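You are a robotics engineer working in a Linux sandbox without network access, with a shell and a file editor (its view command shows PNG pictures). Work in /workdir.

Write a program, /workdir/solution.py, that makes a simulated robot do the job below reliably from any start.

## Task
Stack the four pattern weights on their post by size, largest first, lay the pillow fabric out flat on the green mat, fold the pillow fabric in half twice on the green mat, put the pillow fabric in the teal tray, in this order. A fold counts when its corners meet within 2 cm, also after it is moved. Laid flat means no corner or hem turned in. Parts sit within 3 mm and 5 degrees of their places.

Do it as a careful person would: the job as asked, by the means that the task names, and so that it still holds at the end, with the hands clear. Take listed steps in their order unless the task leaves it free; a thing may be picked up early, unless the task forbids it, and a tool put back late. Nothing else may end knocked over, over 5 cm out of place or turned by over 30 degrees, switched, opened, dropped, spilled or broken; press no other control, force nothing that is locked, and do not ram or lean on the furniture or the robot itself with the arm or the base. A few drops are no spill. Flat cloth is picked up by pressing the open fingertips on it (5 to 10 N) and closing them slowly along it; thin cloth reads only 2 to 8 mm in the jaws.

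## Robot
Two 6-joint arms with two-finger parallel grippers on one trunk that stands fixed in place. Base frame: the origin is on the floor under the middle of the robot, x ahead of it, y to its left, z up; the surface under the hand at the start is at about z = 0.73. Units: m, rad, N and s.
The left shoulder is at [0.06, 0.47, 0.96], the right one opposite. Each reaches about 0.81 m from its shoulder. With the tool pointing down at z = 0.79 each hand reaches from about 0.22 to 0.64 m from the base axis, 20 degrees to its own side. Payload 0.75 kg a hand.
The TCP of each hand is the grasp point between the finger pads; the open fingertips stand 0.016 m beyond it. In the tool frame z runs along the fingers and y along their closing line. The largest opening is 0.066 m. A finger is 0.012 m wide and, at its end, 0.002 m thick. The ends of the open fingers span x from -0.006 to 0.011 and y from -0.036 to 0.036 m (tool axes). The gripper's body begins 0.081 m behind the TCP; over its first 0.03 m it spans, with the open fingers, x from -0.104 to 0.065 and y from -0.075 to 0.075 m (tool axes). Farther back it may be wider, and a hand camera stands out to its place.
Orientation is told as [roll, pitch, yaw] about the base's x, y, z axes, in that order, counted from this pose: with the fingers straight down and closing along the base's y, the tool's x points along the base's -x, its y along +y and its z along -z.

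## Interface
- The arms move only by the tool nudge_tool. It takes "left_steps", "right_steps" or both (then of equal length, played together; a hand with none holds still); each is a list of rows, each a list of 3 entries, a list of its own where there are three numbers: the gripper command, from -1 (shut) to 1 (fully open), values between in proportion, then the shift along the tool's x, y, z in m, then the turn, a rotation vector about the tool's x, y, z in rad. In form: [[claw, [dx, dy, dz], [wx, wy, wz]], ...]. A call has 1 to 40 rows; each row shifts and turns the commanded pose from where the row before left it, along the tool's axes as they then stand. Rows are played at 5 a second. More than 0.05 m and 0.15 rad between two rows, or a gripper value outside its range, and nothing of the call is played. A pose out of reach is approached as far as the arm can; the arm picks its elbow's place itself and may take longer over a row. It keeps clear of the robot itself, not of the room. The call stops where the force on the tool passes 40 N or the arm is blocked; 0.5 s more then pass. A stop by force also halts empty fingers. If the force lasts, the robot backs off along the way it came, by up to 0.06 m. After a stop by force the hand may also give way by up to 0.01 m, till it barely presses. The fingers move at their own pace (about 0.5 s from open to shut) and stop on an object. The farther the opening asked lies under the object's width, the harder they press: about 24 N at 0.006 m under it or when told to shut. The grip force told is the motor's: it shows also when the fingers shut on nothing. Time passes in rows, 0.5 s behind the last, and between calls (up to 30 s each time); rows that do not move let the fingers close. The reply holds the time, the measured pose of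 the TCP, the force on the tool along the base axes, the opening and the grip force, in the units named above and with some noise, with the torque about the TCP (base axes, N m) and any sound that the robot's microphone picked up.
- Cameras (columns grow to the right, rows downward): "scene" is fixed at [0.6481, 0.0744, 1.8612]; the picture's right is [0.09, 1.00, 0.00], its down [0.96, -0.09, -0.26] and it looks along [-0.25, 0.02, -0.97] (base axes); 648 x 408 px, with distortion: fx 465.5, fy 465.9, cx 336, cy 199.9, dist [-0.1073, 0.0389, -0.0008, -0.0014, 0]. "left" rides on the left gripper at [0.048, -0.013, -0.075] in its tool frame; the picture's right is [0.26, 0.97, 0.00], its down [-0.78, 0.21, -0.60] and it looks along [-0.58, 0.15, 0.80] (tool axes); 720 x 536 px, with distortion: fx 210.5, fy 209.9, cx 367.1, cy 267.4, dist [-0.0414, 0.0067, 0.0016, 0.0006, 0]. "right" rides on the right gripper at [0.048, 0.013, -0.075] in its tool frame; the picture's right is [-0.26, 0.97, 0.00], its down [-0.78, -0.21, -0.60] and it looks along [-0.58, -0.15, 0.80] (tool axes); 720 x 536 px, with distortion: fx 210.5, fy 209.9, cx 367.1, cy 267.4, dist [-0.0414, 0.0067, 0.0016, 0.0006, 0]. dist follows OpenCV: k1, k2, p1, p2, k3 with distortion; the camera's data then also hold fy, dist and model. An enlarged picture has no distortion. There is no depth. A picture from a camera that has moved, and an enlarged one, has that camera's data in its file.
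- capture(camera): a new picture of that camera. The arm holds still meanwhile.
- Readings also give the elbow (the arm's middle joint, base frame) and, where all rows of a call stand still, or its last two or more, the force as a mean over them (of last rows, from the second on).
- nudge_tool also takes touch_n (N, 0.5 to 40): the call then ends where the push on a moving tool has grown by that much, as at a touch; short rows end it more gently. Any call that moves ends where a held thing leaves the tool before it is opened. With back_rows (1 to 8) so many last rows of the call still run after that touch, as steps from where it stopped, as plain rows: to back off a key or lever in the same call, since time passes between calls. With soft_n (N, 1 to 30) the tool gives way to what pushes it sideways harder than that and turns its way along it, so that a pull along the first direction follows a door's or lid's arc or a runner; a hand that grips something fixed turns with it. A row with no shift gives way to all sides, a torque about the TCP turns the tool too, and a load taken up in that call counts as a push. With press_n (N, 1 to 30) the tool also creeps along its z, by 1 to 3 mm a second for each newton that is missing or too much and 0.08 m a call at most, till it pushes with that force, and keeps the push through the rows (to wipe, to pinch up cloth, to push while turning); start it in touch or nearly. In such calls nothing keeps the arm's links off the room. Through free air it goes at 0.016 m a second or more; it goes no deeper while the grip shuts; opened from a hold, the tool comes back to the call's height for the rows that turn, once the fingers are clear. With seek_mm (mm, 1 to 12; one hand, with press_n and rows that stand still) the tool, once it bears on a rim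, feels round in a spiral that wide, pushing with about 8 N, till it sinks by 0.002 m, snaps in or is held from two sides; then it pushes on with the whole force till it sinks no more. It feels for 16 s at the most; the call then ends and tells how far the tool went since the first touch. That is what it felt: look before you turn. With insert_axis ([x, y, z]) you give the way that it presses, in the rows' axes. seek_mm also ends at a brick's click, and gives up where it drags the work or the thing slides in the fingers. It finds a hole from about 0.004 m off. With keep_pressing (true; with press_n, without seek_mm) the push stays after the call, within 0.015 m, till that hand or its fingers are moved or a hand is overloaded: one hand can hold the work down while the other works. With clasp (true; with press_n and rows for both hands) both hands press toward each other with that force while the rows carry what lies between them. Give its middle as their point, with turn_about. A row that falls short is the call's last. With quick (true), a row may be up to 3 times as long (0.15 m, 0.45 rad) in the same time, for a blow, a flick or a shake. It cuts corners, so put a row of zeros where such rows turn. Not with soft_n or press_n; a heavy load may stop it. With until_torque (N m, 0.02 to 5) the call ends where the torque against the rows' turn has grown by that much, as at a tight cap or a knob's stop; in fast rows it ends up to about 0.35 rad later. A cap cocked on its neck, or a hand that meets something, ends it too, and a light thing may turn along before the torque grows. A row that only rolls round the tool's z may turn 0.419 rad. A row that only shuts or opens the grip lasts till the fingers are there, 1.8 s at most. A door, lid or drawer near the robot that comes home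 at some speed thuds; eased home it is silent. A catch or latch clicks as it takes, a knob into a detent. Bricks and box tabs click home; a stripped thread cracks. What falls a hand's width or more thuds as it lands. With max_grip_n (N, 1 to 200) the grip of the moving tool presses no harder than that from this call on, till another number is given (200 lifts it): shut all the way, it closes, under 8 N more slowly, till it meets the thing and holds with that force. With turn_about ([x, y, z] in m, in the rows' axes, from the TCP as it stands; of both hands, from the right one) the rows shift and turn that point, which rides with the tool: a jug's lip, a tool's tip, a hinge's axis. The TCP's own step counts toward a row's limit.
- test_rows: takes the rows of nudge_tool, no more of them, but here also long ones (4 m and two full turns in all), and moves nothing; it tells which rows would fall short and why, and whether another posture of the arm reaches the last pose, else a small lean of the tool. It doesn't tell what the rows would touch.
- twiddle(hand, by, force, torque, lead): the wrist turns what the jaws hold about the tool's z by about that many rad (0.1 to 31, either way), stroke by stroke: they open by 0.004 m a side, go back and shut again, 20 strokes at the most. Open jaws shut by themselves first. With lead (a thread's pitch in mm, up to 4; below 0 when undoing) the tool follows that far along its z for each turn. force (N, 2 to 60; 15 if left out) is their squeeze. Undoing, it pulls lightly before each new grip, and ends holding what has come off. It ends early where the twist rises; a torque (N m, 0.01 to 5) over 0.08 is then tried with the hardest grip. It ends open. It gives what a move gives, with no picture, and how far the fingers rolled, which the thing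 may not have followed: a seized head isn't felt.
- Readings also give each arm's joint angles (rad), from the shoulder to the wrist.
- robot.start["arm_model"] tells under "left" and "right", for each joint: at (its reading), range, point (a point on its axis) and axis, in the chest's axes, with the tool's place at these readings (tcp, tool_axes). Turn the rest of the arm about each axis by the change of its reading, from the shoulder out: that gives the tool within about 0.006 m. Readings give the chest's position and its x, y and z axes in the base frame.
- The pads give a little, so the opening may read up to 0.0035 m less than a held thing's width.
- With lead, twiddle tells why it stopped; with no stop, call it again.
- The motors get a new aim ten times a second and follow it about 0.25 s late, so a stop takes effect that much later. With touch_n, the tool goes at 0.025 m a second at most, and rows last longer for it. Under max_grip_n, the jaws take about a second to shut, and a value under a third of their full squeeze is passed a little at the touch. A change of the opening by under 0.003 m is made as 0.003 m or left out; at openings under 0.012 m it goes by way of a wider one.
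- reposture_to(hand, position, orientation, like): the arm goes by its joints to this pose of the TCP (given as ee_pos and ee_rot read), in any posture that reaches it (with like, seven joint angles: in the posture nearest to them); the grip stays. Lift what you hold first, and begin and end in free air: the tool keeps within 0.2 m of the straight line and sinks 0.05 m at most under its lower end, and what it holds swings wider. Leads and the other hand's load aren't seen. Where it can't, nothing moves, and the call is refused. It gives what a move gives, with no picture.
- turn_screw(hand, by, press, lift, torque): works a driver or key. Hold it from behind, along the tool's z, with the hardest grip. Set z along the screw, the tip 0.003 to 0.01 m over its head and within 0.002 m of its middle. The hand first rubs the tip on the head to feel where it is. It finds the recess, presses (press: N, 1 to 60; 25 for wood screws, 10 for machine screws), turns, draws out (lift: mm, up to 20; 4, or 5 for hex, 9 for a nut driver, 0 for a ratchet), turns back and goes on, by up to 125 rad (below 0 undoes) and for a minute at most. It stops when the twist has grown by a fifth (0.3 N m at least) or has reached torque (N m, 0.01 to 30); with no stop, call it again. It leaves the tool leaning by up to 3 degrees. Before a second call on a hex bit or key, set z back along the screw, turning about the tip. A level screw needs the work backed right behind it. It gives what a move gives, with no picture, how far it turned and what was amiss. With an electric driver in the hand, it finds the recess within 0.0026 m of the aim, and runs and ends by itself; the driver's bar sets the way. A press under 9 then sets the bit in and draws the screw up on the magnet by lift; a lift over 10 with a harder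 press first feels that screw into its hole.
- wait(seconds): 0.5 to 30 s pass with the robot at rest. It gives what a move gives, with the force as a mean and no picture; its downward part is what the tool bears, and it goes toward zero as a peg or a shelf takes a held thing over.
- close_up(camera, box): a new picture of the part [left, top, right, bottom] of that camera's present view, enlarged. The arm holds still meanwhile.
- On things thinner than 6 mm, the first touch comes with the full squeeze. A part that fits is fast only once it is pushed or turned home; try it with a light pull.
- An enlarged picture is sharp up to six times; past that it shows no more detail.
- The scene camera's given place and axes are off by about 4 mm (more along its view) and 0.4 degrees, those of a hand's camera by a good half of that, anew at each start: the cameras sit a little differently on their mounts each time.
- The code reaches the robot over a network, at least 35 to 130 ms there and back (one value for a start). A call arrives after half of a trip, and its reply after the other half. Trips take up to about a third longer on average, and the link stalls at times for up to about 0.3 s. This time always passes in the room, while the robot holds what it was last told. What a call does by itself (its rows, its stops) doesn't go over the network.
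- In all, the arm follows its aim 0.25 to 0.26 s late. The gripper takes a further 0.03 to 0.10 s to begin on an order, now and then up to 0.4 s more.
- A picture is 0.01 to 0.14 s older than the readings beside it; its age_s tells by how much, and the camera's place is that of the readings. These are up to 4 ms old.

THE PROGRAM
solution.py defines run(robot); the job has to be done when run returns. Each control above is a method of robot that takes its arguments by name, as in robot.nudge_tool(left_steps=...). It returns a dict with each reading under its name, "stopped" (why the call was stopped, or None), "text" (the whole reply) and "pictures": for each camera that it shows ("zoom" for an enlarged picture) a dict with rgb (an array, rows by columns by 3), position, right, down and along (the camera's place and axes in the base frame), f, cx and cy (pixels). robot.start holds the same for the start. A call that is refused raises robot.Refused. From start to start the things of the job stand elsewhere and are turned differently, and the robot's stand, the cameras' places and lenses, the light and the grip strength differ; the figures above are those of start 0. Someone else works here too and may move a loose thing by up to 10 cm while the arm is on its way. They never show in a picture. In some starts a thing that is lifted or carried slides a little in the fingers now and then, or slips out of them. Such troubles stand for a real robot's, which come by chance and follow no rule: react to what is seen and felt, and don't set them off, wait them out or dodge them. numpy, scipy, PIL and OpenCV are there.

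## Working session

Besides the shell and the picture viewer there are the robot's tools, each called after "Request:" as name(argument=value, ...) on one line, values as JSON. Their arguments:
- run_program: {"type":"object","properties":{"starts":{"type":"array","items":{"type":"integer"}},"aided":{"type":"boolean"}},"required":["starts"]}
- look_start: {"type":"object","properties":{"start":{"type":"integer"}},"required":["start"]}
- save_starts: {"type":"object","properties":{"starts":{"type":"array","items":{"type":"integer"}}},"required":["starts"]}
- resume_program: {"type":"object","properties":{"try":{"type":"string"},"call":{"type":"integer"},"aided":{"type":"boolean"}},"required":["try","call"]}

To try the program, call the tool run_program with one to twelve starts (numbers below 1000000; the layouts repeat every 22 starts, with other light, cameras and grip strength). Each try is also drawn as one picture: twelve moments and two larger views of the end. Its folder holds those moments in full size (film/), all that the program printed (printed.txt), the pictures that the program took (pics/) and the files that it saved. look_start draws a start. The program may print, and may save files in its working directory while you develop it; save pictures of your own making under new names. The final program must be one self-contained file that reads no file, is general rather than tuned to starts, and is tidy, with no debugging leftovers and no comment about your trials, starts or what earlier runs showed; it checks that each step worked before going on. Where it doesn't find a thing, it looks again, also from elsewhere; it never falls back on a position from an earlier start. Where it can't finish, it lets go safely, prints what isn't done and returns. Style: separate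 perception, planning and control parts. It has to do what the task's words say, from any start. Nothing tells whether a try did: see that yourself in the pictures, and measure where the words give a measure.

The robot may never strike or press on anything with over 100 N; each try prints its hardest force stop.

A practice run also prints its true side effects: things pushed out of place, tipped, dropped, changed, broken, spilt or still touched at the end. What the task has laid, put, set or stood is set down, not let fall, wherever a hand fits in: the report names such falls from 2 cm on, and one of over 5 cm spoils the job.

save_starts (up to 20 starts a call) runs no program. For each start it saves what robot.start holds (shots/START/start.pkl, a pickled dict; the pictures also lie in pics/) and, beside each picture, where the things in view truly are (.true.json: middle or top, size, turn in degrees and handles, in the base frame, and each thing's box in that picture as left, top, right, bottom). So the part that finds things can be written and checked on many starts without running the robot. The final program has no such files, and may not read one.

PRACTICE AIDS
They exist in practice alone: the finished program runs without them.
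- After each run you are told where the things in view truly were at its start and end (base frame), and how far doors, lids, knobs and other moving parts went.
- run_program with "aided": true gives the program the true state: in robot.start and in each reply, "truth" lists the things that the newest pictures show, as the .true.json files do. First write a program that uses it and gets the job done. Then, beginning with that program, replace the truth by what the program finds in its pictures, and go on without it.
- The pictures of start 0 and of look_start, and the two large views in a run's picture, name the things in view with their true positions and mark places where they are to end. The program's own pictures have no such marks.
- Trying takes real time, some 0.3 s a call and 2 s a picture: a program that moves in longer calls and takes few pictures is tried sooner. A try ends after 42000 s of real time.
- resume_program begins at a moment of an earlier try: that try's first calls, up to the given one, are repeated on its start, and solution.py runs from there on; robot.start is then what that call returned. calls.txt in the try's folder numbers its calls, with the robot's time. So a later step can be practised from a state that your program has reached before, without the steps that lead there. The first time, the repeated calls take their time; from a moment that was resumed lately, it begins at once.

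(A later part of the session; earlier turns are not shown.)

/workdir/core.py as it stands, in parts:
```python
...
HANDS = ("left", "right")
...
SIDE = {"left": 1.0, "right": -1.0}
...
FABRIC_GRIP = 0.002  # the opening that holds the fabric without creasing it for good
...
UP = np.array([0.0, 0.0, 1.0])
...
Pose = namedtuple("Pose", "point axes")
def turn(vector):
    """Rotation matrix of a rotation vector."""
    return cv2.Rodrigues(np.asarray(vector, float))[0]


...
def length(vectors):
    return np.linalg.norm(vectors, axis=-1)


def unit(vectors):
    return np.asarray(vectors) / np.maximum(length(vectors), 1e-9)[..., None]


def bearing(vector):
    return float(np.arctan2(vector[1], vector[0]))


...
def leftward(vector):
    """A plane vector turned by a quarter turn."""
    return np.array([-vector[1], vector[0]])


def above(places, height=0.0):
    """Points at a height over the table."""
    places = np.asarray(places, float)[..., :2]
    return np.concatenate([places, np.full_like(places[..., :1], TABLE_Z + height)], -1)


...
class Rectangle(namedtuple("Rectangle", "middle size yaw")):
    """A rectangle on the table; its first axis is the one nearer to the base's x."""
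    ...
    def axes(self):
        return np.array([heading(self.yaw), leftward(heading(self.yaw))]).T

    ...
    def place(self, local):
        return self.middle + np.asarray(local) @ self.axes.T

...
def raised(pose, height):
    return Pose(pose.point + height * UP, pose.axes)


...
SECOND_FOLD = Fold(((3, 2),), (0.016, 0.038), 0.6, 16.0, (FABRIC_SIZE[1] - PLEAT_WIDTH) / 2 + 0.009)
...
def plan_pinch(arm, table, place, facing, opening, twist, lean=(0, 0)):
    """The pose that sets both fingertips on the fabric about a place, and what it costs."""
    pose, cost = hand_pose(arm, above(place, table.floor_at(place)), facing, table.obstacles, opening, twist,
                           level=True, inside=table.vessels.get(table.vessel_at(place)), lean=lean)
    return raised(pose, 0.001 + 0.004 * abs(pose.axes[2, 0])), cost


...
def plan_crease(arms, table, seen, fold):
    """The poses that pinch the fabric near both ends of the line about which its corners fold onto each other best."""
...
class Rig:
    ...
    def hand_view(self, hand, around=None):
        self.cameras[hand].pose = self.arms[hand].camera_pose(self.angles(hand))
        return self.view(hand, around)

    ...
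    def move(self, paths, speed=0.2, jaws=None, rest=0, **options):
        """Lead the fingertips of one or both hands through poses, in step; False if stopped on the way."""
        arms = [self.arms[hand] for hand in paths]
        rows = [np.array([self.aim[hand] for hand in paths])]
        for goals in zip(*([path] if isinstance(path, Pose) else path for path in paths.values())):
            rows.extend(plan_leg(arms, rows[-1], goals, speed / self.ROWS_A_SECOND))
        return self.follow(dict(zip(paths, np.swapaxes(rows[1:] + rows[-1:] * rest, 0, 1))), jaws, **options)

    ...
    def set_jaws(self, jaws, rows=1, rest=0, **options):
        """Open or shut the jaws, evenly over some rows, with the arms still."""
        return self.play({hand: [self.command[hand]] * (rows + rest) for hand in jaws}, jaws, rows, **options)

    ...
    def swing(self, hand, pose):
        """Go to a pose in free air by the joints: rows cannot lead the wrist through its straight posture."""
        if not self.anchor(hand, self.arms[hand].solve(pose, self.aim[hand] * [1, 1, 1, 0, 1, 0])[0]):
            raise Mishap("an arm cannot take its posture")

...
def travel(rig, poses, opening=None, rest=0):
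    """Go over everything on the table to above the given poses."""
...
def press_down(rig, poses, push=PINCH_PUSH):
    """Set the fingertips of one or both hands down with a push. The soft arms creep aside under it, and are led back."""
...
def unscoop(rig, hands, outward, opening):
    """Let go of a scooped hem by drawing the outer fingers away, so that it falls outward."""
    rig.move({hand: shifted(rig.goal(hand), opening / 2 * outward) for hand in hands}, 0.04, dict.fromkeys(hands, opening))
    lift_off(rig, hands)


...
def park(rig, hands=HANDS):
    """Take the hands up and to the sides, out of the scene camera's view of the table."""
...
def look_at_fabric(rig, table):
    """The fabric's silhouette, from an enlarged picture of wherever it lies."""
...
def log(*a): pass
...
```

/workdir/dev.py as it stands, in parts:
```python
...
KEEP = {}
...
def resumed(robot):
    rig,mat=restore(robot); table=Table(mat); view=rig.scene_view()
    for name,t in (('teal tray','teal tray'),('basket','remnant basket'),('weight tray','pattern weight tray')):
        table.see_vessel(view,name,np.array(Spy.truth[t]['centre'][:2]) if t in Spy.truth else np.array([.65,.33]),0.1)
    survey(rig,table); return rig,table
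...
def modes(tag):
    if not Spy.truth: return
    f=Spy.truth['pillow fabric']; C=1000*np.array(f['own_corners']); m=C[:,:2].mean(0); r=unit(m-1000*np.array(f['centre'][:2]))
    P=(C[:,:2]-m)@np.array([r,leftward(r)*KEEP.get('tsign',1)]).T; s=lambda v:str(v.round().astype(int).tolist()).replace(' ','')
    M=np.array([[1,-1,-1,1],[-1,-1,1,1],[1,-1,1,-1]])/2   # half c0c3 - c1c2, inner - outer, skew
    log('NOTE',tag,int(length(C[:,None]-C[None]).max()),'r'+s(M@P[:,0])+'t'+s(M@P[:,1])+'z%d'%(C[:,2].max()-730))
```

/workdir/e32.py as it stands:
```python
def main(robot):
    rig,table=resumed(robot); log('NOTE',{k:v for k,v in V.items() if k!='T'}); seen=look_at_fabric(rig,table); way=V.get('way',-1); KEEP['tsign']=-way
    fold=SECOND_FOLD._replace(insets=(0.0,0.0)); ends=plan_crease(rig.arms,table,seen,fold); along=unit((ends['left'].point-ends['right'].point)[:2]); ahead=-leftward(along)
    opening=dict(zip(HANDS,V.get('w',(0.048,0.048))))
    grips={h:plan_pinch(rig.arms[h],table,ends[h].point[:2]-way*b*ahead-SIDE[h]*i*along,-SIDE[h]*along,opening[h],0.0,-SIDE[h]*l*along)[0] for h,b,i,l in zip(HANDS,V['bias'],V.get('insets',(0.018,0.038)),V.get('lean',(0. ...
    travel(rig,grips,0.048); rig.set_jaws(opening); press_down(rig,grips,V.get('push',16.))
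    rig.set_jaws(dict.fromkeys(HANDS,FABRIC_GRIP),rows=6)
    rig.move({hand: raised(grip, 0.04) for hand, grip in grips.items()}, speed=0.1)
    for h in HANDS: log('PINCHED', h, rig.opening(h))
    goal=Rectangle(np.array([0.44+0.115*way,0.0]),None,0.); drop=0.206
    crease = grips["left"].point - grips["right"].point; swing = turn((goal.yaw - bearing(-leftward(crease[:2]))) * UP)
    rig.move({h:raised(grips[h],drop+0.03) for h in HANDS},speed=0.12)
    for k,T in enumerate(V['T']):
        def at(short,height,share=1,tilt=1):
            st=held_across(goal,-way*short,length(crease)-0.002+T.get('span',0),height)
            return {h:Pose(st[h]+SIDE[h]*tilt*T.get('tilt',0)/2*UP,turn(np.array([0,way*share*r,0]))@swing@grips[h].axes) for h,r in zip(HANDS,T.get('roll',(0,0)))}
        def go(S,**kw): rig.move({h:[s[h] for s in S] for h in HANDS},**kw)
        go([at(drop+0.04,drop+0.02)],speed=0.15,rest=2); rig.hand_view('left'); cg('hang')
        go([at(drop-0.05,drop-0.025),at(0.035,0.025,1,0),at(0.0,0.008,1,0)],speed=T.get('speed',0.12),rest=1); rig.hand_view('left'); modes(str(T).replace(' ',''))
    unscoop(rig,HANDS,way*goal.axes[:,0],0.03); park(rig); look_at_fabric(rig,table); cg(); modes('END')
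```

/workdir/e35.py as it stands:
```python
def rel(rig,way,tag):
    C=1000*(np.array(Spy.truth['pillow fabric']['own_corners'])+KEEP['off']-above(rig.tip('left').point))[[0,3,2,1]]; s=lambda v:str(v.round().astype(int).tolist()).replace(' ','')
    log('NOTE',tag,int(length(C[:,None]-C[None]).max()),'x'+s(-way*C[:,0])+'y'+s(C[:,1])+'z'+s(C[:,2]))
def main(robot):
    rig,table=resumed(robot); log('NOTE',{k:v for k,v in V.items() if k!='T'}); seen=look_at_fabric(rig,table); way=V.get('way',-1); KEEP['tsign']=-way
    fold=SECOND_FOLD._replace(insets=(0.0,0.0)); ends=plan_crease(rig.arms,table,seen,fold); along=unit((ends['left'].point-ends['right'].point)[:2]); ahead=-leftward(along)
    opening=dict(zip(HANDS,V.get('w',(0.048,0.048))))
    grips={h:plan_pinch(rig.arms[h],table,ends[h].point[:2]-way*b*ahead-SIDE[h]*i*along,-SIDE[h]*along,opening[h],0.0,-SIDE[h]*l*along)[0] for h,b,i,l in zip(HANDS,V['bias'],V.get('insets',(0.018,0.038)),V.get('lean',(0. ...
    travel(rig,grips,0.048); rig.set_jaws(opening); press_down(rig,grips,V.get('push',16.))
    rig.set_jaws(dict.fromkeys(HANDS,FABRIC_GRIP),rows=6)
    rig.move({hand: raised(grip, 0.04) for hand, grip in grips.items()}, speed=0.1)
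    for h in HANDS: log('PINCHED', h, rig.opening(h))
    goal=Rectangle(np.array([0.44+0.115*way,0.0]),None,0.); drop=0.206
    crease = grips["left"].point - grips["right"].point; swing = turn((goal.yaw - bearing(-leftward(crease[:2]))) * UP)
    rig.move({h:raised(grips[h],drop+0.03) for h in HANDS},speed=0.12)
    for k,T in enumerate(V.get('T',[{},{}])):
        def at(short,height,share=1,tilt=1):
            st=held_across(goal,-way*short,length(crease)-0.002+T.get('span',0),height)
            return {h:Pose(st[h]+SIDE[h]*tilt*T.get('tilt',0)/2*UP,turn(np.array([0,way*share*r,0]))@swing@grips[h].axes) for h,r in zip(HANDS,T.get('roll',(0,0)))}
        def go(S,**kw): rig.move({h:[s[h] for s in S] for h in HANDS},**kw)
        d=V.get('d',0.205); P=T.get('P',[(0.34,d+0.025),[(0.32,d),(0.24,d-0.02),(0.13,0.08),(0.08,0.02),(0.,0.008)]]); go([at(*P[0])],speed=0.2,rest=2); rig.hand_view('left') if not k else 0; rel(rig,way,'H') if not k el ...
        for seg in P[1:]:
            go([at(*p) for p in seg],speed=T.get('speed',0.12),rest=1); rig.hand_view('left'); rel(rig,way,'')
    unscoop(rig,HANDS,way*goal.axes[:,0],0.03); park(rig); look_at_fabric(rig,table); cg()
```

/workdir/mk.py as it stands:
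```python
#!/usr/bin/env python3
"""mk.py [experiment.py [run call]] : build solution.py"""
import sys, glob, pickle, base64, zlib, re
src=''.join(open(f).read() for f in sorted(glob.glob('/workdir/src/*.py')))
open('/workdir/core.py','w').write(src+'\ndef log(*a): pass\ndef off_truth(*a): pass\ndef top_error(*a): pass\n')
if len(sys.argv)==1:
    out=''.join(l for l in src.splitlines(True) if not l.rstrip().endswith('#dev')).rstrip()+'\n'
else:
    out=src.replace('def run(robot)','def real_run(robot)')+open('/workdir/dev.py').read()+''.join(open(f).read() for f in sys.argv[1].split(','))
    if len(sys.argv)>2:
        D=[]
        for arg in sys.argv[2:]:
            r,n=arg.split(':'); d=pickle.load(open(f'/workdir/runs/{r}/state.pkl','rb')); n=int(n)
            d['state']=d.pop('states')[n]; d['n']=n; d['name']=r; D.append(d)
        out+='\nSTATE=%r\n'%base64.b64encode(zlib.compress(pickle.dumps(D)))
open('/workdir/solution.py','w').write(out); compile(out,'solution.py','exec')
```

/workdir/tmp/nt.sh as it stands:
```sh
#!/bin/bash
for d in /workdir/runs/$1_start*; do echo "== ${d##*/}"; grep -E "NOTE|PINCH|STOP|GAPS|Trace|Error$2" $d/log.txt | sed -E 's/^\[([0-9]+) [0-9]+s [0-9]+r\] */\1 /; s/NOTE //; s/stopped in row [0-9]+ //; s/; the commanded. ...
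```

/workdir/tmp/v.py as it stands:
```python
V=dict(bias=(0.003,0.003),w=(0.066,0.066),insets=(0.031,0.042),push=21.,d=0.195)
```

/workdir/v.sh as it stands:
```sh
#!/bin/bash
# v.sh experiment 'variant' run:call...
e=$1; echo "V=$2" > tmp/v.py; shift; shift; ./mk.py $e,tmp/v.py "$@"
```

Request:
resume_program(try="043_start8", call=153, aided=true)

```text
start 8: the program ran to its end; ended at 259 s after 42 calls; force stops 0; side effects: none; picture: runs/057_start8/film.png
truly, at the start (base frame, m): weight post middle [0.56, -0.364, 0.772], turned -36.0 degrees; large pattern weight middle [0.422, -0.431, 0.744], turned -90.0 degrees; medium pattern weight middle [0.329, -0.364, 0.744], turned -90.0 degrees; small pattern weight middle [0.329, -0.442, 0.744], turned -90.0 degrees; tiny pattern weight middle [0.407, -0.353, 0.744], turned -172.0 degrees; pillow fabric middle [0.647, 0.311, 0.753], its own corners [[0.718, 0.412, 0.745], [0.546, 0.39, 0.739], [0.56, 0.217, 0.739], [0.761, 0.244, 0.747]], 28% lying open; green mat top [0.475, -0.025, 0.73], turned 90.0 degrees; fabric tray top [0.398, 0.363, 0.734], turned -87.0 degrees; pattern weight tray middle [0.375, -0.401, 0.736], turned -90.0 degrees
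truly, at the end (base frame, m): weight post middle [0.56, -0.364, 0.772], turned -36.0 degrees; large pattern weight middle [0.422, -0.431, 0.744], turned -90.0 degrees; medium pattern weight middle [0.329, -0.364, 0.744], turned -90.0 degrees; small pattern weight middle [0.329, -0.442, 0.744], turned -90.0 degrees; tiny pattern weight middle [0.407, -0.353, 0.744], turned -172.0 degrees; pillow fabric middle [0.406, -0.009, 0.736], its own corners [[0.5, 0.078, 0.731], [0.493, 0.069, 0.733], [0.513, 0.069, 0.734], [0.513, 0.063, 0.732]], 26% lying open; green mat top [0.475, -0.025, 0.73], turned 90.0 degrees; fabric tray top [0.398, 0.363, 0.734], turned -87.0 degrees; teal tray middle [0.398, 0.363, 0.75], turned -87.0 degrees; pattern weight tray middle [0.375, -0.401, 0.736], turned -90.0 degrees
```

```bash
cd /workdir; tmp/nt.sh 057 | tr '|' '\n'; R=0.16 python3 tmp/hv.py 057 4 8:160-260
```

```text
== 057_start8
155 {'bias': (0.003, 0.003), 'way': -1}
166 Pl0.0028
166 Pr0.0023
168 STOP (right hand): LT
170 H 31 x[-1,2,25,18]y[45,29,29,40]z[25,19,16,41]
174  28 x[44,53,59,44]y[21,4,30,31]z[1,1,1,1]
176  30 x[146,156,167,153]y[11,-5,23,23]z[1,1,1,1]
178  22 x[186,195,201,184]y[13,-3,17,17]z[1,2,2,2]
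180  20 x[190,199,203,183]y[20,4,9,10]z[1,2,3,3]
182 H 21 x[-17,-10,-7,-10]y[15,4,13,9]z[9,5,2,23]
184  22 x[190,198,202,180]y[23,8,14,14]z[1,2,4,4]
186 H 29 x[-36,-30,-9,-10]y[14,2,13,14]z[13,8,4,26]
188  26 x[65,83,90,72]y[14,-5,15,16]z[1,1,1,1]
190  20 x[188,200,201,181]y[23,7,14,14]z[1,2,4,3]
195 [20,[-5,8,1],[-12,-1,3],[8,-1,4],[8,-7,2]]
```

View /workdir/tmp/a.png

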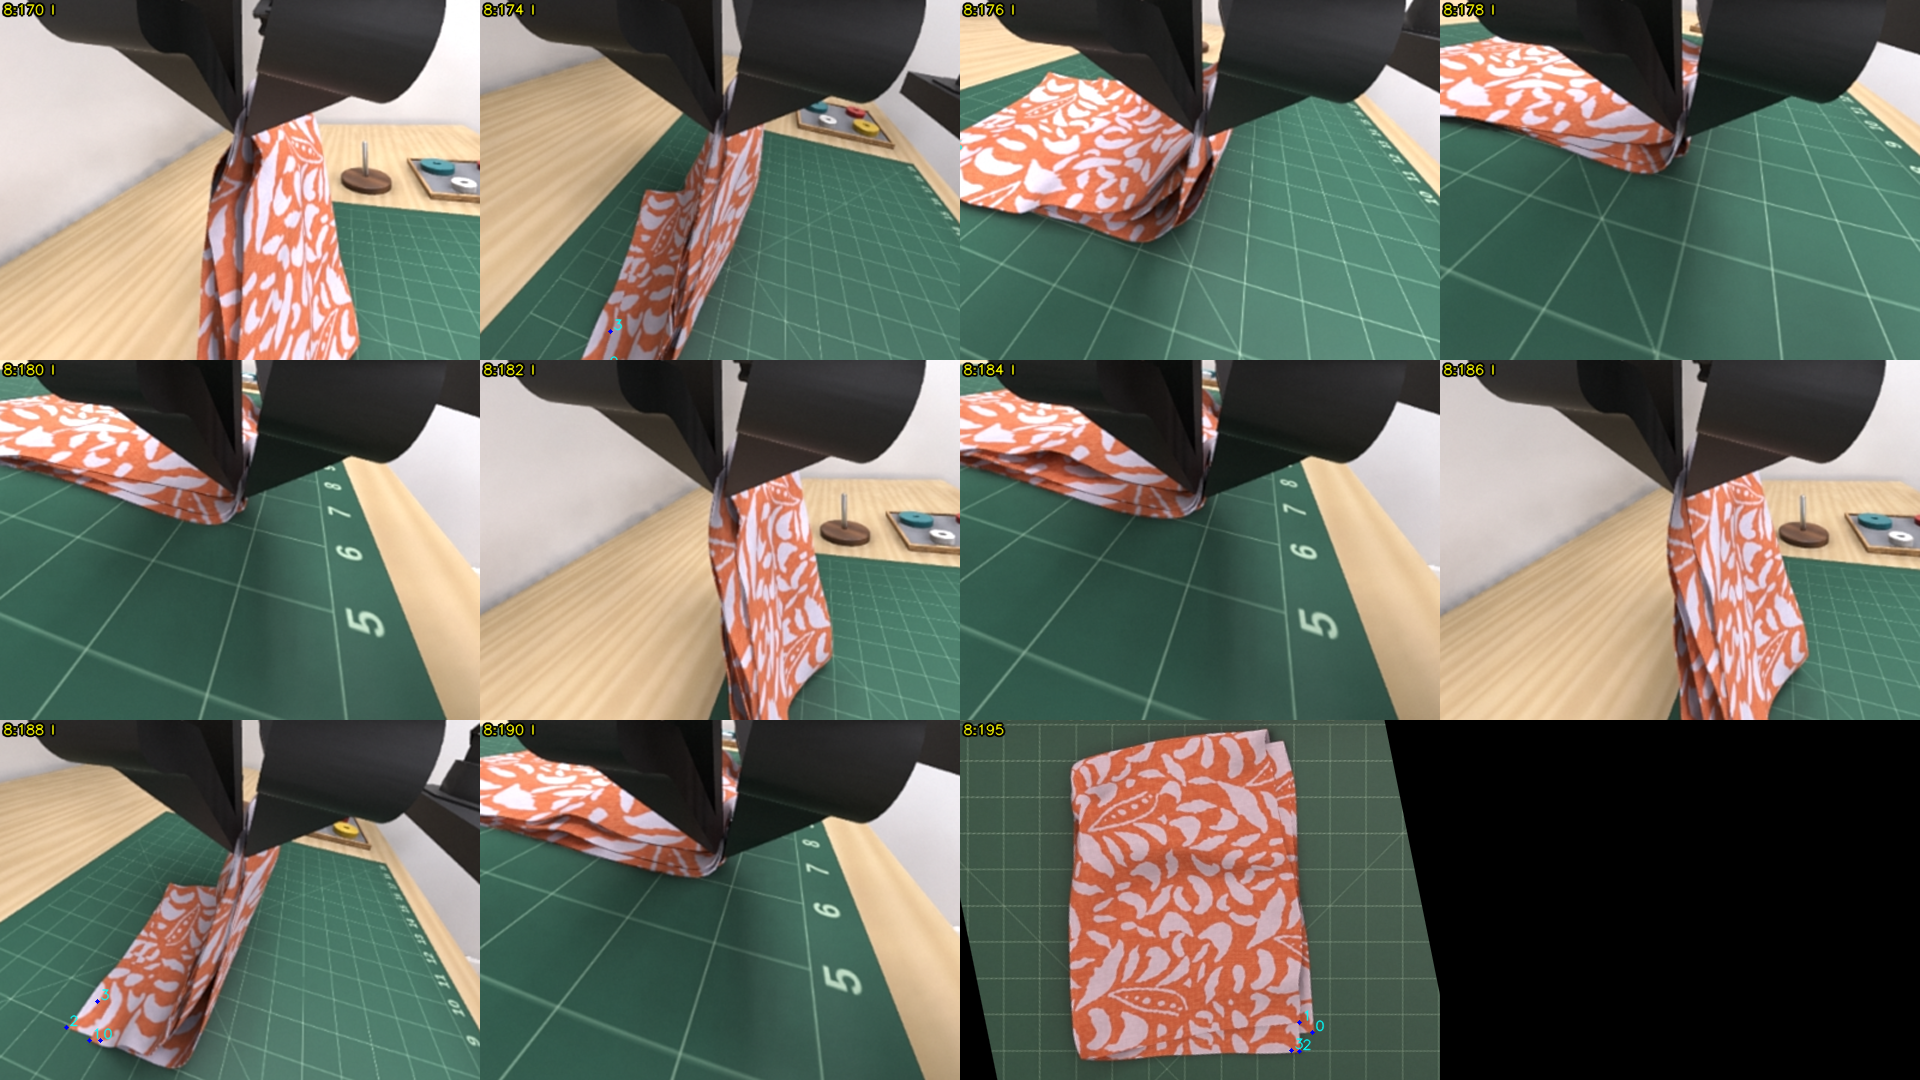

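```bash
cd /workdir; python3 - <<'E'
s=open('e35.py').read()
s=s.replace("P=T['P'];","d=V.get('d',0.205); P=T.get('P',[(0.34,d+0.025),[(0.32,d),(0.24,d-0.02),(0.13,0.08),(0.08,0.02),(0.,0.008)]]);").replace("V['T']","V.get('T',[{},{}])").replace("rest=2); rig.hand_view('left');","rest=2); rig.hand_view('left') if not k else 0;").replace("rel(rig,way,'H')","rel(rig,way,'H') if not k else 0")
open('e35.py','w').write(s)
E
./v.sh e35.py 'dict(bias=(0.003,0.003),w=(0.066,0.066),insets=(0.031,0.042),push=21.,d=0.195)' 043_start8:153
```

```text
(no output)
```

Request:
resume_program(try="043_start8", call=153, aided=true)

```text
start 8: the program ran to its end; ended at 246 s after 26 calls; force stops 0; side effects: none; picture: runs/058_start8/film.png
truly, at the start (base frame, m): weight post middle [0.56, -0.364, 0.772], turned -36.0 degrees; large pattern weight middle [0.422, -0.431, 0.744], turned -90.0 degrees; medium pattern weight middle [0.329, -0.364, 0.744], turned -90.0 degrees; small pattern weight middle [0.329, -0.442, 0.744], turned -90.0 degrees; tiny pattern weight middle [0.407, -0.353, 0.744], turned -172.0 degrees; pillow fabric middle [0.647, 0.311, 0.753], its own corners [[0.718, 0.412, 0.745], [0.546, 0.39, 0.739], [0.56, 0.217, 0.739], [0.761, 0.244, 0.747]], 28% lying open; green mat top [0.475, -0.025, 0.73], turned 90.0 degrees; fabric tray top [0.398, 0.363, 0.734], turned -87.0 degrees; pattern weight tray middle [0.375, -0.401, 0.736], turned -90.0 degrees
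truly, at the end (base frame, m): weight post middle [0.56, -0.364, 0.772], turned -36.0 degrees; large pattern weight middle [0.422, -0.431, 0.744], turned -90.0 degrees; medium pattern weight middle [0.329, -0.364, 0.744], turned -90.0 degrees; small pattern weight middle [0.329, -0.442, 0.744], turned -90.0 degrees; tiny pattern weight middle [0.407, -0.353, 0.744], turned -172.0 degrees; pillow fabric middle [0.401, -0.018, 0.735], its own corners [[0.514, 0.042, 0.731], [0.499, 0.06, 0.731], [0.521, 0.047, 0.731], [0.514, 0.023, 0.731]], 27% lying open; green mat top [0.475, -0.025, 0.73], turned 90.0 degrees; fabric tray top [0.398, 0.363, 0.734], turned -87.0 degrees; teal tray middle [0.398, 0.363, 0.75], turned -87.0 degrees; pattern weight tray middle [0.375, -0.401, 0.736], turned -90.0 degrees
```

```bash
cd /workdir; ./v.sh e35.py 'dict(bias=(0.003,0.003),insets=(0.009,0.038),push=14.)' 043_start8:153
```

```text
(no output)
```

Request:
resume_program(try="043_start8", call=153, aided=true)

```text
start 8: the program ran to its end; ended at 252 s after 29 calls; force stops 0; side effects: none; picture: runs/059_start8/film.png
truly, at the start (base frame, m): weight post middle [0.56, -0.364, 0.772], turned -36.0 degrees; large pattern weight middle [0.422, -0.431, 0.744], turned -90.0 degrees; medium pattern weight middle [0.329, -0.364, 0.744], turned -90.0 degrees; small pattern weight middle [0.329, -0.442, 0.744], turned -90.0 degrees; tiny pattern weight middle [0.407, -0.353, 0.744], turned -172.0 degrees; pillow fabric middle [0.647, 0.311, 0.753], its own corners [[0.718, 0.412, 0.745], [0.546, 0.39, 0.739], [0.56, 0.217, 0.739], [0.761, 0.244, 0.747]], 28% lying open; green mat top [0.475, -0.025, 0.73], turned 90.0 degrees; fabric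 tray top [0.398, 0.363, 0.734], turned -87.0 degrees; pattern weight tray middle [0.375, -0.401, 0.736], turned -90.0 degrees
truly, at the end (base frame, m): weight post middle [0.56, -0.364, 0.772], turned -36.0 degrees; large pattern weight middle [0.422, -0.431, 0.744], turned -90.0 degrees; medium pattern weight middle [0.329, -0.364, 0.744], turned -90.0 degrees; small pattern weight middle [0.329, -0.442, 0.744], turned -90.0 degrees; tiny pattern weight middle [0.407, -0.353, 0.744], turned -172.0 degrees; pillow fabric middle [0.412, -0.01, 0.734], its own corners [[0.509, 0.07, 0.731], [0.501, 0.072, 0.732], [0.521, 0.072, 0.732], [0.52, 0.053, 0.732]], 27% lying open; green mat top [0.475, -0.025, 0.73], turned 90.0 degrees; fabric tray top [0.398, 0.363, 0.734], turned -87.0 degrees; teal tray middle [0.398, 0.363, 0.75], turned -87.0 degrees; pattern weight tray middle [0.375, -0.401, 0.736], turned -90.0 degrees
```

```bash
cd /workdir; for n in 058 059; do tmp/nt.sh $n | tr '|' '\n'; done; R=0.16 python3 tmp/hv.py 058 4 8:160-260 059:8:160-260
```

```text
== 058_start8
155 {'bias': (0.003, 0.003), 'w': (0.066, 0.066), 'insets': (0.031, 0.042), 'push': 21.0, 'd': 0.195}
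166 Pl0.0032
166 Pr0.0035
169 H 43 x[-23,-5,10,3]y[-16,-20,-9,10]z[1,1,2,25]
171  42 x[197,198,206,183]y[-5,-23,0,17]z[1,1,2,1]
174  40 x[199,199,206,184]y[-3,-22,2,16]z[1,1,1,1]
179 [39,[2,-1,1],[-13,17,1],[9,4,1],[2,-20,1]]

== 059_start8
155 {'bias': (0.003, 0.003), 'insets': (0.009, 0.038), 'push': 14.0}
166 STOP (right hand): LT
167 Pl0.0023
167 Pr0.0023
172 H 47 x[-41,-27,6,2]y[13,3,13,14]z[19,16,12,35]
174  24 x[191,202,205,185]y[15,-5,13,13]z[1,1,2,2]
177  26 x[193,203,205,185]y[12,-6,15,14]z[1,1,2,2]
182 [26,[-4,3,1],[-12,5,2],[8,5,2],[7,-14,2]]
```

View /workdir/tmp/a.png

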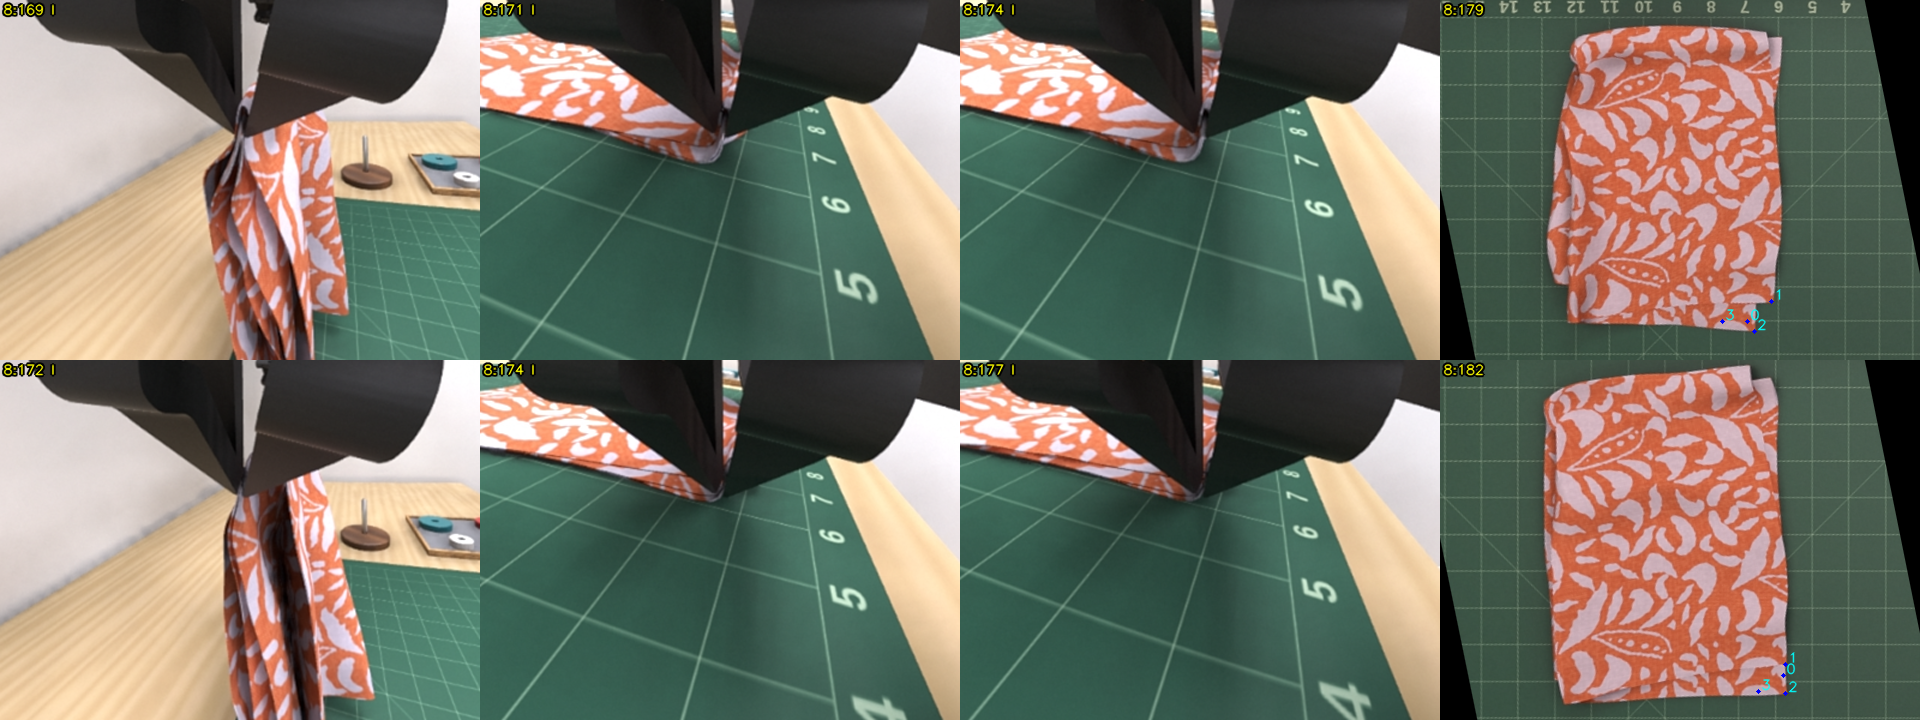

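```bash
cd /workdir; cat > e35.py <<'E'
def rel(rig,way,tag):
    modes(tag)
def main(robot):
    rig,table=resumed(robot); log('NOTE',{k:v for k,v in V.items() if k!='T'}); seen=look_at_fabric(rig,table); way=V.get('way',-1); KEEP['tsign']=-way
    fold=SECOND_FOLD._replace(insets=(0.0,0.0)); ends=plan_crease(rig.arms,table,seen,fold); along=unit((ends['left'].point-ends['right'].point)[:2]); ahead=-leftward(along)
    opening=dict(zip(HANDS,V.get('w',(0.048,0.048))))
    grips={h:plan_pinch(rig.arms[h],table,ends[h].point[:2]-way*b*ahead-SIDE[h]*i*along,-SIDE[h]*along,opening[h],0.0,-SIDE[h]*l*along)[0] for h,b,i,l in zip(HANDS,V.get('bias',(0.003,0.003)),V.get('insets',(0.009,0.038)),V.get('lean',(0.6,0.6)))}
    travel(rig,grips,0.048); rig.set_jaws(opening); press_down(rig,grips,V.get('push',14.))
    rig.set_jaws(dict.fromkeys(HANDS,FABRIC_GRIP),rows=6)
    rig.move({hand: raised(grip, 0.04) for hand, grip in grips.items()}, speed=0.1)
    for h in HANDS: log('PINCHED', h, rig.opening(h))
    goal=Rectangle(np.array([0.44+0.115*way,0.0]),None,0.); d=V.get('d',0.205)
    crease = grips["left"].point - grips["right"].point; swing = turn((goal.yaw - bearing(-leftward(crease[:2]))) * UP)
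    rig.move({h:raised(grips[h],d+0.03) for h in HANDS},speed=0.12)
    for k,T in enumerate(V.get('T',[{},{}])):
        def at(short,height,tilt=1):
            mid=above(goal.place((-way*short,T.get('side',0)*(0.17-short))),height)
            R=turn(-way*T.get('yaw',0)*UP)@turn((tilt*T.get('tilt',0),0,0))
            return {h:Pose(mid+R@[0,SIDE[h]*(length(crease)-0.002+T.get('span',0))/2,0],R@turn((SIDE[h]*l,0,0))@turn(np.array([0,way*r,0]))@swing@grips[h].axes) for h,r,l in zip(HANDS,T.get('roll',(0,0)),T.get('up',(0,0)))}
        def go(S,**kw): rig.move({h:[s[h] for s in S] for h in HANDS},**kw)
        go([at(0.34,d+0.025)],speed=0.2,rest=2)
        go([at(0.32,d),at(0.24,d-0.02),at(0.13,0.08),at(0.08,0.02,0),at(0.,0.008,0)],speed=T.get('speed',0.15),rest=1); rig.hand_view('left'); modes(str(T).replace(' ',''))
    unscoop(rig,HANDS,way*goal.axes[:,0],0.03); park(rig); look_at_fabric(rig,table); modes('END')
E
./v.sh e35.py 'dict(T=[{},dict(tilt=0.25),dict(yaw=0.3),dict(side=0.4),dict(span=0.01),dict(span=-0.015),dict(up=(-0.3,0)),dict(up=(0,-0.3)),{}])' 043_start8:153
```

```text
(no output)
```

Request:
resume_program(try="043_start8", call=153, aided=true)

```text
start 8: the program ran to its end; ended at 312 s after 48 calls; force stops 0; side effects: none; picture: runs/060_start8/film.png
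truly, at the start (base frame, m): weight post middle [0.56, -0.364, 0.772], turned -36.0 degrees; large pattern weight middle [0.422, -0.431, 0.744], turned -90.0 degrees; medium pattern weight middle [0.329, -0.364, 0.744], turned -90.0 degrees; small pattern weight middle [0.329, -0.442, 0.744], turned -90.0 degrees; tiny pattern weight middle [0.407, -0.353, 0.744], turned -172.0 degrees; pillow fabric middle [0.647, 0.311, 0.753], its own corners [[0.718, 0.412, 0.745], [0.546, 0.39, 0.739], [0.56, 0.217, 0.739], [0.761, 0.244, 0.747]], 28% lying open; green mat top [0.475, -0.025, 0.73], turned 90.0 degrees; fabric tray top [0.398, 0.363, 0.734], turned -87.0 degrees; pattern weight tray middle [0.375, -0.401, 0.736], turned -90.0 degrees
truly, at the end (base frame, m): weight post middle [0.56, -0.364, 0.772], turned -36.0 degrees; large pattern weight middle [0.422, -0.431, 0.744], turned -90.0 degrees; medium pattern weight middle [0.329, -0.364, 0.744], turned -90.0 degrees; small pattern weight middle [0.329, -0.442, 0.744], turned -90.0 degrees; tiny pattern weight middle [0.407, -0.353, 0.744], turned -172.0 degrees; pillow fabric middle [0.412, -0.009, 0.734], its own corners [[0.497, 0.081, 0.731], [0.497, 0.077, 0.732], [0.523, 0.077, 0.731], [0.504, 0.041, 0.731]], 27% lying open; green mat top [0.475, -0.025, 0.73], turned 90.0 degrees; fabric tray top [0.398, 0.363, 0.734], turned -87.0 degrees; teal tray middle [0.398, 0.363, 0.75], turned -87.0 degrees; pattern weight tray middle [0.375, -0.401, 0.736], turned -90.0 degrees
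```

```bash
cd /workdir; for n in 060; do tmp/nt.sh $n | tr '|' '\n'; done; R=0.16 python3 tmp/hv.py 060 5 8:160-260
```

```text
== 060_start8
155 {}
164 STOP (right hand): LT
166 Pl0.0023
166 Pr0.0023
172 {} 40 r[-6,-4,18]t[5,-26,8]z9
175 {'tilt':0.25} 51 r[-8,-2,19]t[19,-30,17]z2
178 {'yaw':0.3} 48 r[-26,-2,18]t[-22,-16,-3]z1
181 {'side':0.4} 45 r[-12,7,11]t[-30,-16,-2]z1
184 {'span':0.01} 42 r[-18,-1,21]t[-9,-22,8]z2
187 {'span':-0.015} 40 r[-15,-3,21]t[-9,-23,9]z2
190 {'up':(-0.3,0)} 44 r[-14,-4,22]t[-3,-25,10]z3
193 {'up':(0,-0.3)} 49 r[-16,0,20]t[3,-29,16]z2
196 {} 40 r[-18,-1,19]t[-6,-25,11]z2
201 END 40 r[-18,0,20]t[-6,-26,9]z2
```

View /workdir/tmp/a.png

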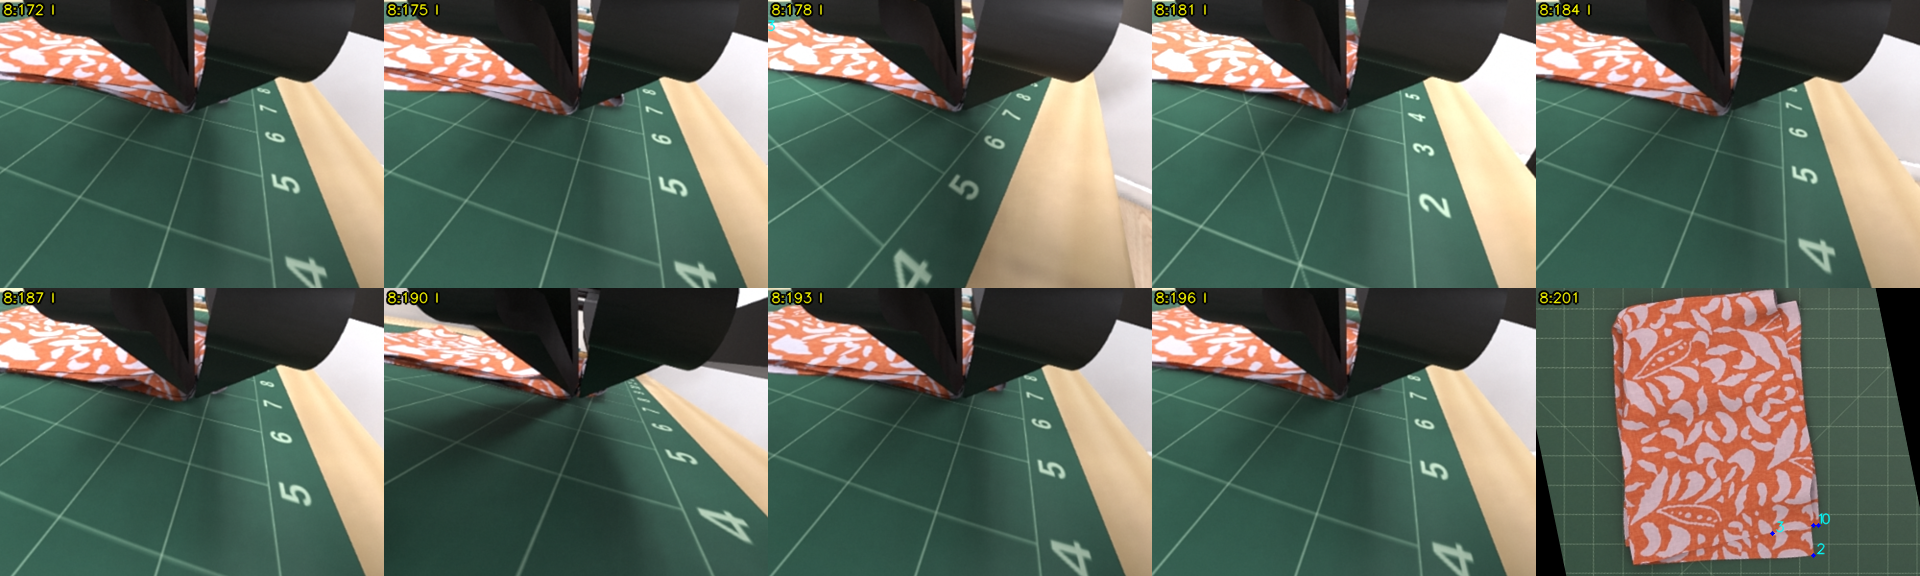

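```bash
cd /workdir; cat ld.py; cat src/30_arm.py | sed -n 1,129p
```

```text
import os; os.environ['OMP_NUM_THREADS']='1'
import pickle, glob, json, sys, time
from core import *
from PIL import Image
np.set_printoptions(precision=4,suppress=True,linewidth=220)
def views(run):
    out=[]
    for d in pickle.load(open(f'/workdir/runs/{run}/views.pkl','rb')):
        v=View.__new__(View); v.__dict__.update(d); v.rgb=cv2.imdecode(d['png'],1); v.pose=Pose(*d['pose']); v.tips={h:Pose(*p) for h,p in d['tips'].items()}; v.run=run; out.append(v)
    return out
def state(run): return pickle.load(open(f'/workdir/runs/{run}/state.pkl','rb'))
def runs(pat): return sorted([os.path.basename(r) for r in glob.glob('/workdir/runs/'+pat) if os.path.exists(r+'/views.pkl')],key=lambda r:(r.split('_')[0],int(r.split('start')[1].split('_')[0])))
def start(i): return pickle.load(open(f'/workdir/shots/{i}/start.pkl','rb'))
def sheet(ims,cols,w=None,out='/workdir/tmp/a.png',labels=None):
    ims=[np.uint8(i*255) if i.dtype==bool else i for i in ims]
    ims=[np.ascontiguousarray(np.dstack([i]*3) if i.ndim==2 else i) for i in ims]
    if w: ims=[cv2.resize(i,(w,int(i.shape[0]*w/i.shape[1])),interpolation=cv2.INTER_AREA if w<i.shape[1] else cv2.INTER_CUBIC) for i in ims]
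    H=max(i.shape[0] for i in ims); W=max(i.shape[1] for i in ims); M=np.zeros((H*((len(ims)+cols-1)//cols),W*cols,3),np.uint8)
    for k,i in enumerate(ims):
        i=i.copy()
        if labels:
            for c,t in (((0,0,0),3),((255,255,0),1)): cv2.putText(i,str(labels[k]),(3,14),0,0.45,c,t,cv2.LINE_AA)
        M[H*(k//cols):H*(k//cols)+i.shape[0],W*(k%cols):W*(k%cols)+i.shape[1]]=i
    Image.fromarray(M).save(out)
def truth(i):
    T=json.load(open(glob.glob(f'/workdir/shots/{i}/pics/*scene*true.json')[0])); T=[v for v in T.values() if isinstance(v,list)][0]
    return {t['name']:t for t in T}
def rig0(i):
    class R: pass
    r=R(); r.start=start(i); return Rig(r)
# ======================================================================== planning

class ArmModel:
    """One arm's kinematics, both as its motors read and as it truly stands."""

    JOINTS = [0, 1, 3, 4, 5, 6]
    LEAST_ELBOW_BEND = 0.45
    # Expected size of each error: joint zeros, sag per lever, base shift and turn, camera shift and turn.
    ERROR_SIZES = np.repeat([0.015, 0.05, 0.02, 0.01, 0.015, 0.002, 0.003], [3, 3, 6, 3, 3, 3, 3])

    def __init__(self, told, chest):
        self.zero = np.array(told["at"])[self.JOINTS]
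        self.limits = np.array(told["range"])[self.JOINTS].T + [[0.025], [-0.025]]
        self.limits[0, 2] = self.LEAST_ELBOW_BEND
        self.pivots = chest.point + np.array(told["point"])[self.JOINTS] @ chest.axes.T
        self.spindles = unit(np.array(told["axis"])[self.JOINTS] @ chest.axes.T)
        self.tool = Pose(chest.point + chest.axes @ told["tcp"],
                         turn(turn_vector(chest.axes @ np.array(told["tool_axes"]).T)))
        self.shoulder = self.pivots[1]
        self.hand_length = length(self.tool.point - self.pivots[4]) + FINGERTIP[2]
        self.errors = np.zeros(len(self.ERROR_SIZES))
        self.mount = None
        self.sightings = []

    def chain(self, angles):
        """The TCP as the motors read it, with each joint's pivot and axis."""
        axes, shift, pivots, spindles = np.eye(3), np.zeros(3), [], []
        for pivot, spindle, angle in zip(self.pivots, self.spindles, angles - self.zero):
            pivots.append(axes @ pivot + shift)
            spindles.append(axes @ spindle)
            axes = axes @ turn(spindle * angle)
            shift = pivots[-1] - axes @ pivot
        return Pose(axes @ self.tool.point + shift, axes @ self.tool.axes), np.array(pivots), np.array(spindles)

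    def read_pose(self, angles):
        return self.chain(angles)[0]

    def tip_pose(self, angles, errors=None):
        """The true pose of the point between the fingertips."""
        errors = self.errors if errors is None else errors
        tool, pivots, spindles = self.chain(angles)
        arms = (tool.point + pivots[4]) / 2 - pivots
        levers = spindles[:, 1] * arms[:, 0] - spindles[:, 0] * arms[:, 1]
        tool = self.read_pose(angles + errors[:6] + errors[6:12] * levers)
        base = turn(errors[15:18])
        tip = tool.point + tool.axes @ FINGERTIP
        return Pose(self.shoulder + errors[12:15] + base @ (tip - self.shoulder), base @ tool.axes)

    def camera_pose(self, angles, errors=None):
        errors = self.errors if errors is None else errors
        tip = self.tip_pose(angles, errors)
        return Pose(tip.point + tip.axes @ (self.mount.point + errors[18:21]),
                    tip.axes @ turn(errors[21:]) @ self.mount.axes)

    def calibrate(self, angles, camera):
        """Add one true pose of the hand's camera, and fit the errors to all poses so far."""
        self.sightings.append((angles, camera))

        def misfit(scaled):
            parts = [scaled]
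            for posture, seen in self.sightings:
                model = self.camera_pose(posture, scaled * self.ERROR_SIZES)
                miss = np.r_[(model.point - seen.point) / 3e-4, turn_vector(model.axes @ seen.axes.T) / 1e-3]
                parts.append(miss / (1 + miss @ miss / 25) ** 0.25)
            return np.concatenate(parts)

        fit = least_squares(misfit, self.errors / self.ERROR_SIZES, method="lm", ftol=1e-4)
        self.errors = fit.x * self.ERROR_SIZES

    def solve(self, goal, seed, forward=None, ease=0.004):
        """Joint angles near the seed that bring the fingertips to a pose, and how far they miss it.

        The ease trades a little of the hand's lean for a quiet forearm where the wrist is straight."""
        forward = forward or self.tip_pose
        angles = np.array(seed, float)
        weights = np.repeat([1.0, 0.1], 3)
        roll = ease * np.eye(6)[3]
        for _ in range(40):
            pose = forward(angles)
            miss = weights * np.r_[goal.point - pose.point, turn_vector(goal.axes @ pose.axes.T)]
            _, pivots, spindles = self.chain(angles)
            slopes = np.vstack([weights[:, None] * np.c_[np.cross(spindles, pose.point - pivots), spindles].T, roll])
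            for _ in range(2):
                step = np.linalg.solve(slopes.T @ slopes + 1e-5 * np.eye(6), slopes.T @ np.r_[miss, -roll @ angles])
                slopes[:, np.where(step > 0, angles >= self.limits[1], angles <= self.limits[0])] = 0
            moved = np.clip(angles + step * min(1, 0.4 / max(np.abs(step).max(), 1e-9)), *self.limits)
            if np.abs(moved - angles).max() < 1e-4:
                break
            angles = moved
        return angles, float(length(miss))

    def overreach(self, point, axes):
        """By how much the wrist would have to go beyond its reach."""
        lowest = self.limits[1, 1] - 0.025
        stretched = [(lowest, bend) for bend in np.linspace(1.7, 0.7, 6)] + [(lowest - k / 6, 0.7) for k in range(1, 8)]
        tips = [self.tip_pose(np.array([bearing(self.outward(point)), lift, bend, 0, 0.5, 0])) for lift, bend in stretched]
        farthest = np.array([tip.point - self.hand_length * tip.axes[:, 2] for tip in tips]) - self.shoulder
        wrist = point - self.hand_length * axes[..., 2] - self.shoulder
        return length(wrist[..., :2]) - np.interp(wrist[..., 2], farthest[:, 2], length(farthest[:, :2]))

    def within(self, place, radius):
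        """A place, drawn in toward the shoulder if it lies farther out than a radius."""
        return self.shoulder[:2] + self.outward(place) * min(radius, length(place[:2] - self.shoulder[:2]))

    def outward(self, place):
        return unit(np.asarray(place)[:2] - self.shoulder[:2])


def plan_leg(arms, angles, goals, stride):
    """Rows of joint angles that lead arms straight to their goals, in step.

    The rows lie closer together where the big joints would turn too fast to keep up with each other."""
    legs = [(arm.tip_pose(start), goal) for arm, start, goal in zip(arms, angles, goals)]
    count = max(max(length(end.point - begin.point) / stride, length(turn_vector(begin.axes.T @ end.axes)) / 0.125, 1)
                for begin, end in legs)
    rows = [angles]
    for share in np.linspace(0, 1, int(count + 1.95))[1:]:
        rows.append([arm.solve(blend(*leg, share), seed)[0] for arm, leg, seed in zip(arms, legs, rows[-1])])
    clock = np.r_[0, np.cumsum(np.maximum(np.abs(np.diff(rows, axis=0))[..., :3].max((1, 2)) / 0.14, 1))]
    return interp1d(clock, rows, axis=0)(np.linspace(0, clock[-1], int(clock[-1] + 1.8))[1:])


def hand_axes(facing, lean=0.0, toward=None):
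    """Tool axes for a hand that points down, its camera looking along `facing` and its jaws across
    that; the fingers then lean by an angle toward `toward` (by default, the way that it faces)."""
    toward = facing if toward is None else toward
    return turn(-lean * np.r_[leftward(unit(toward)), 0]) @ turn(bearing(facing) * UP) @ TOOL_DOWN
```

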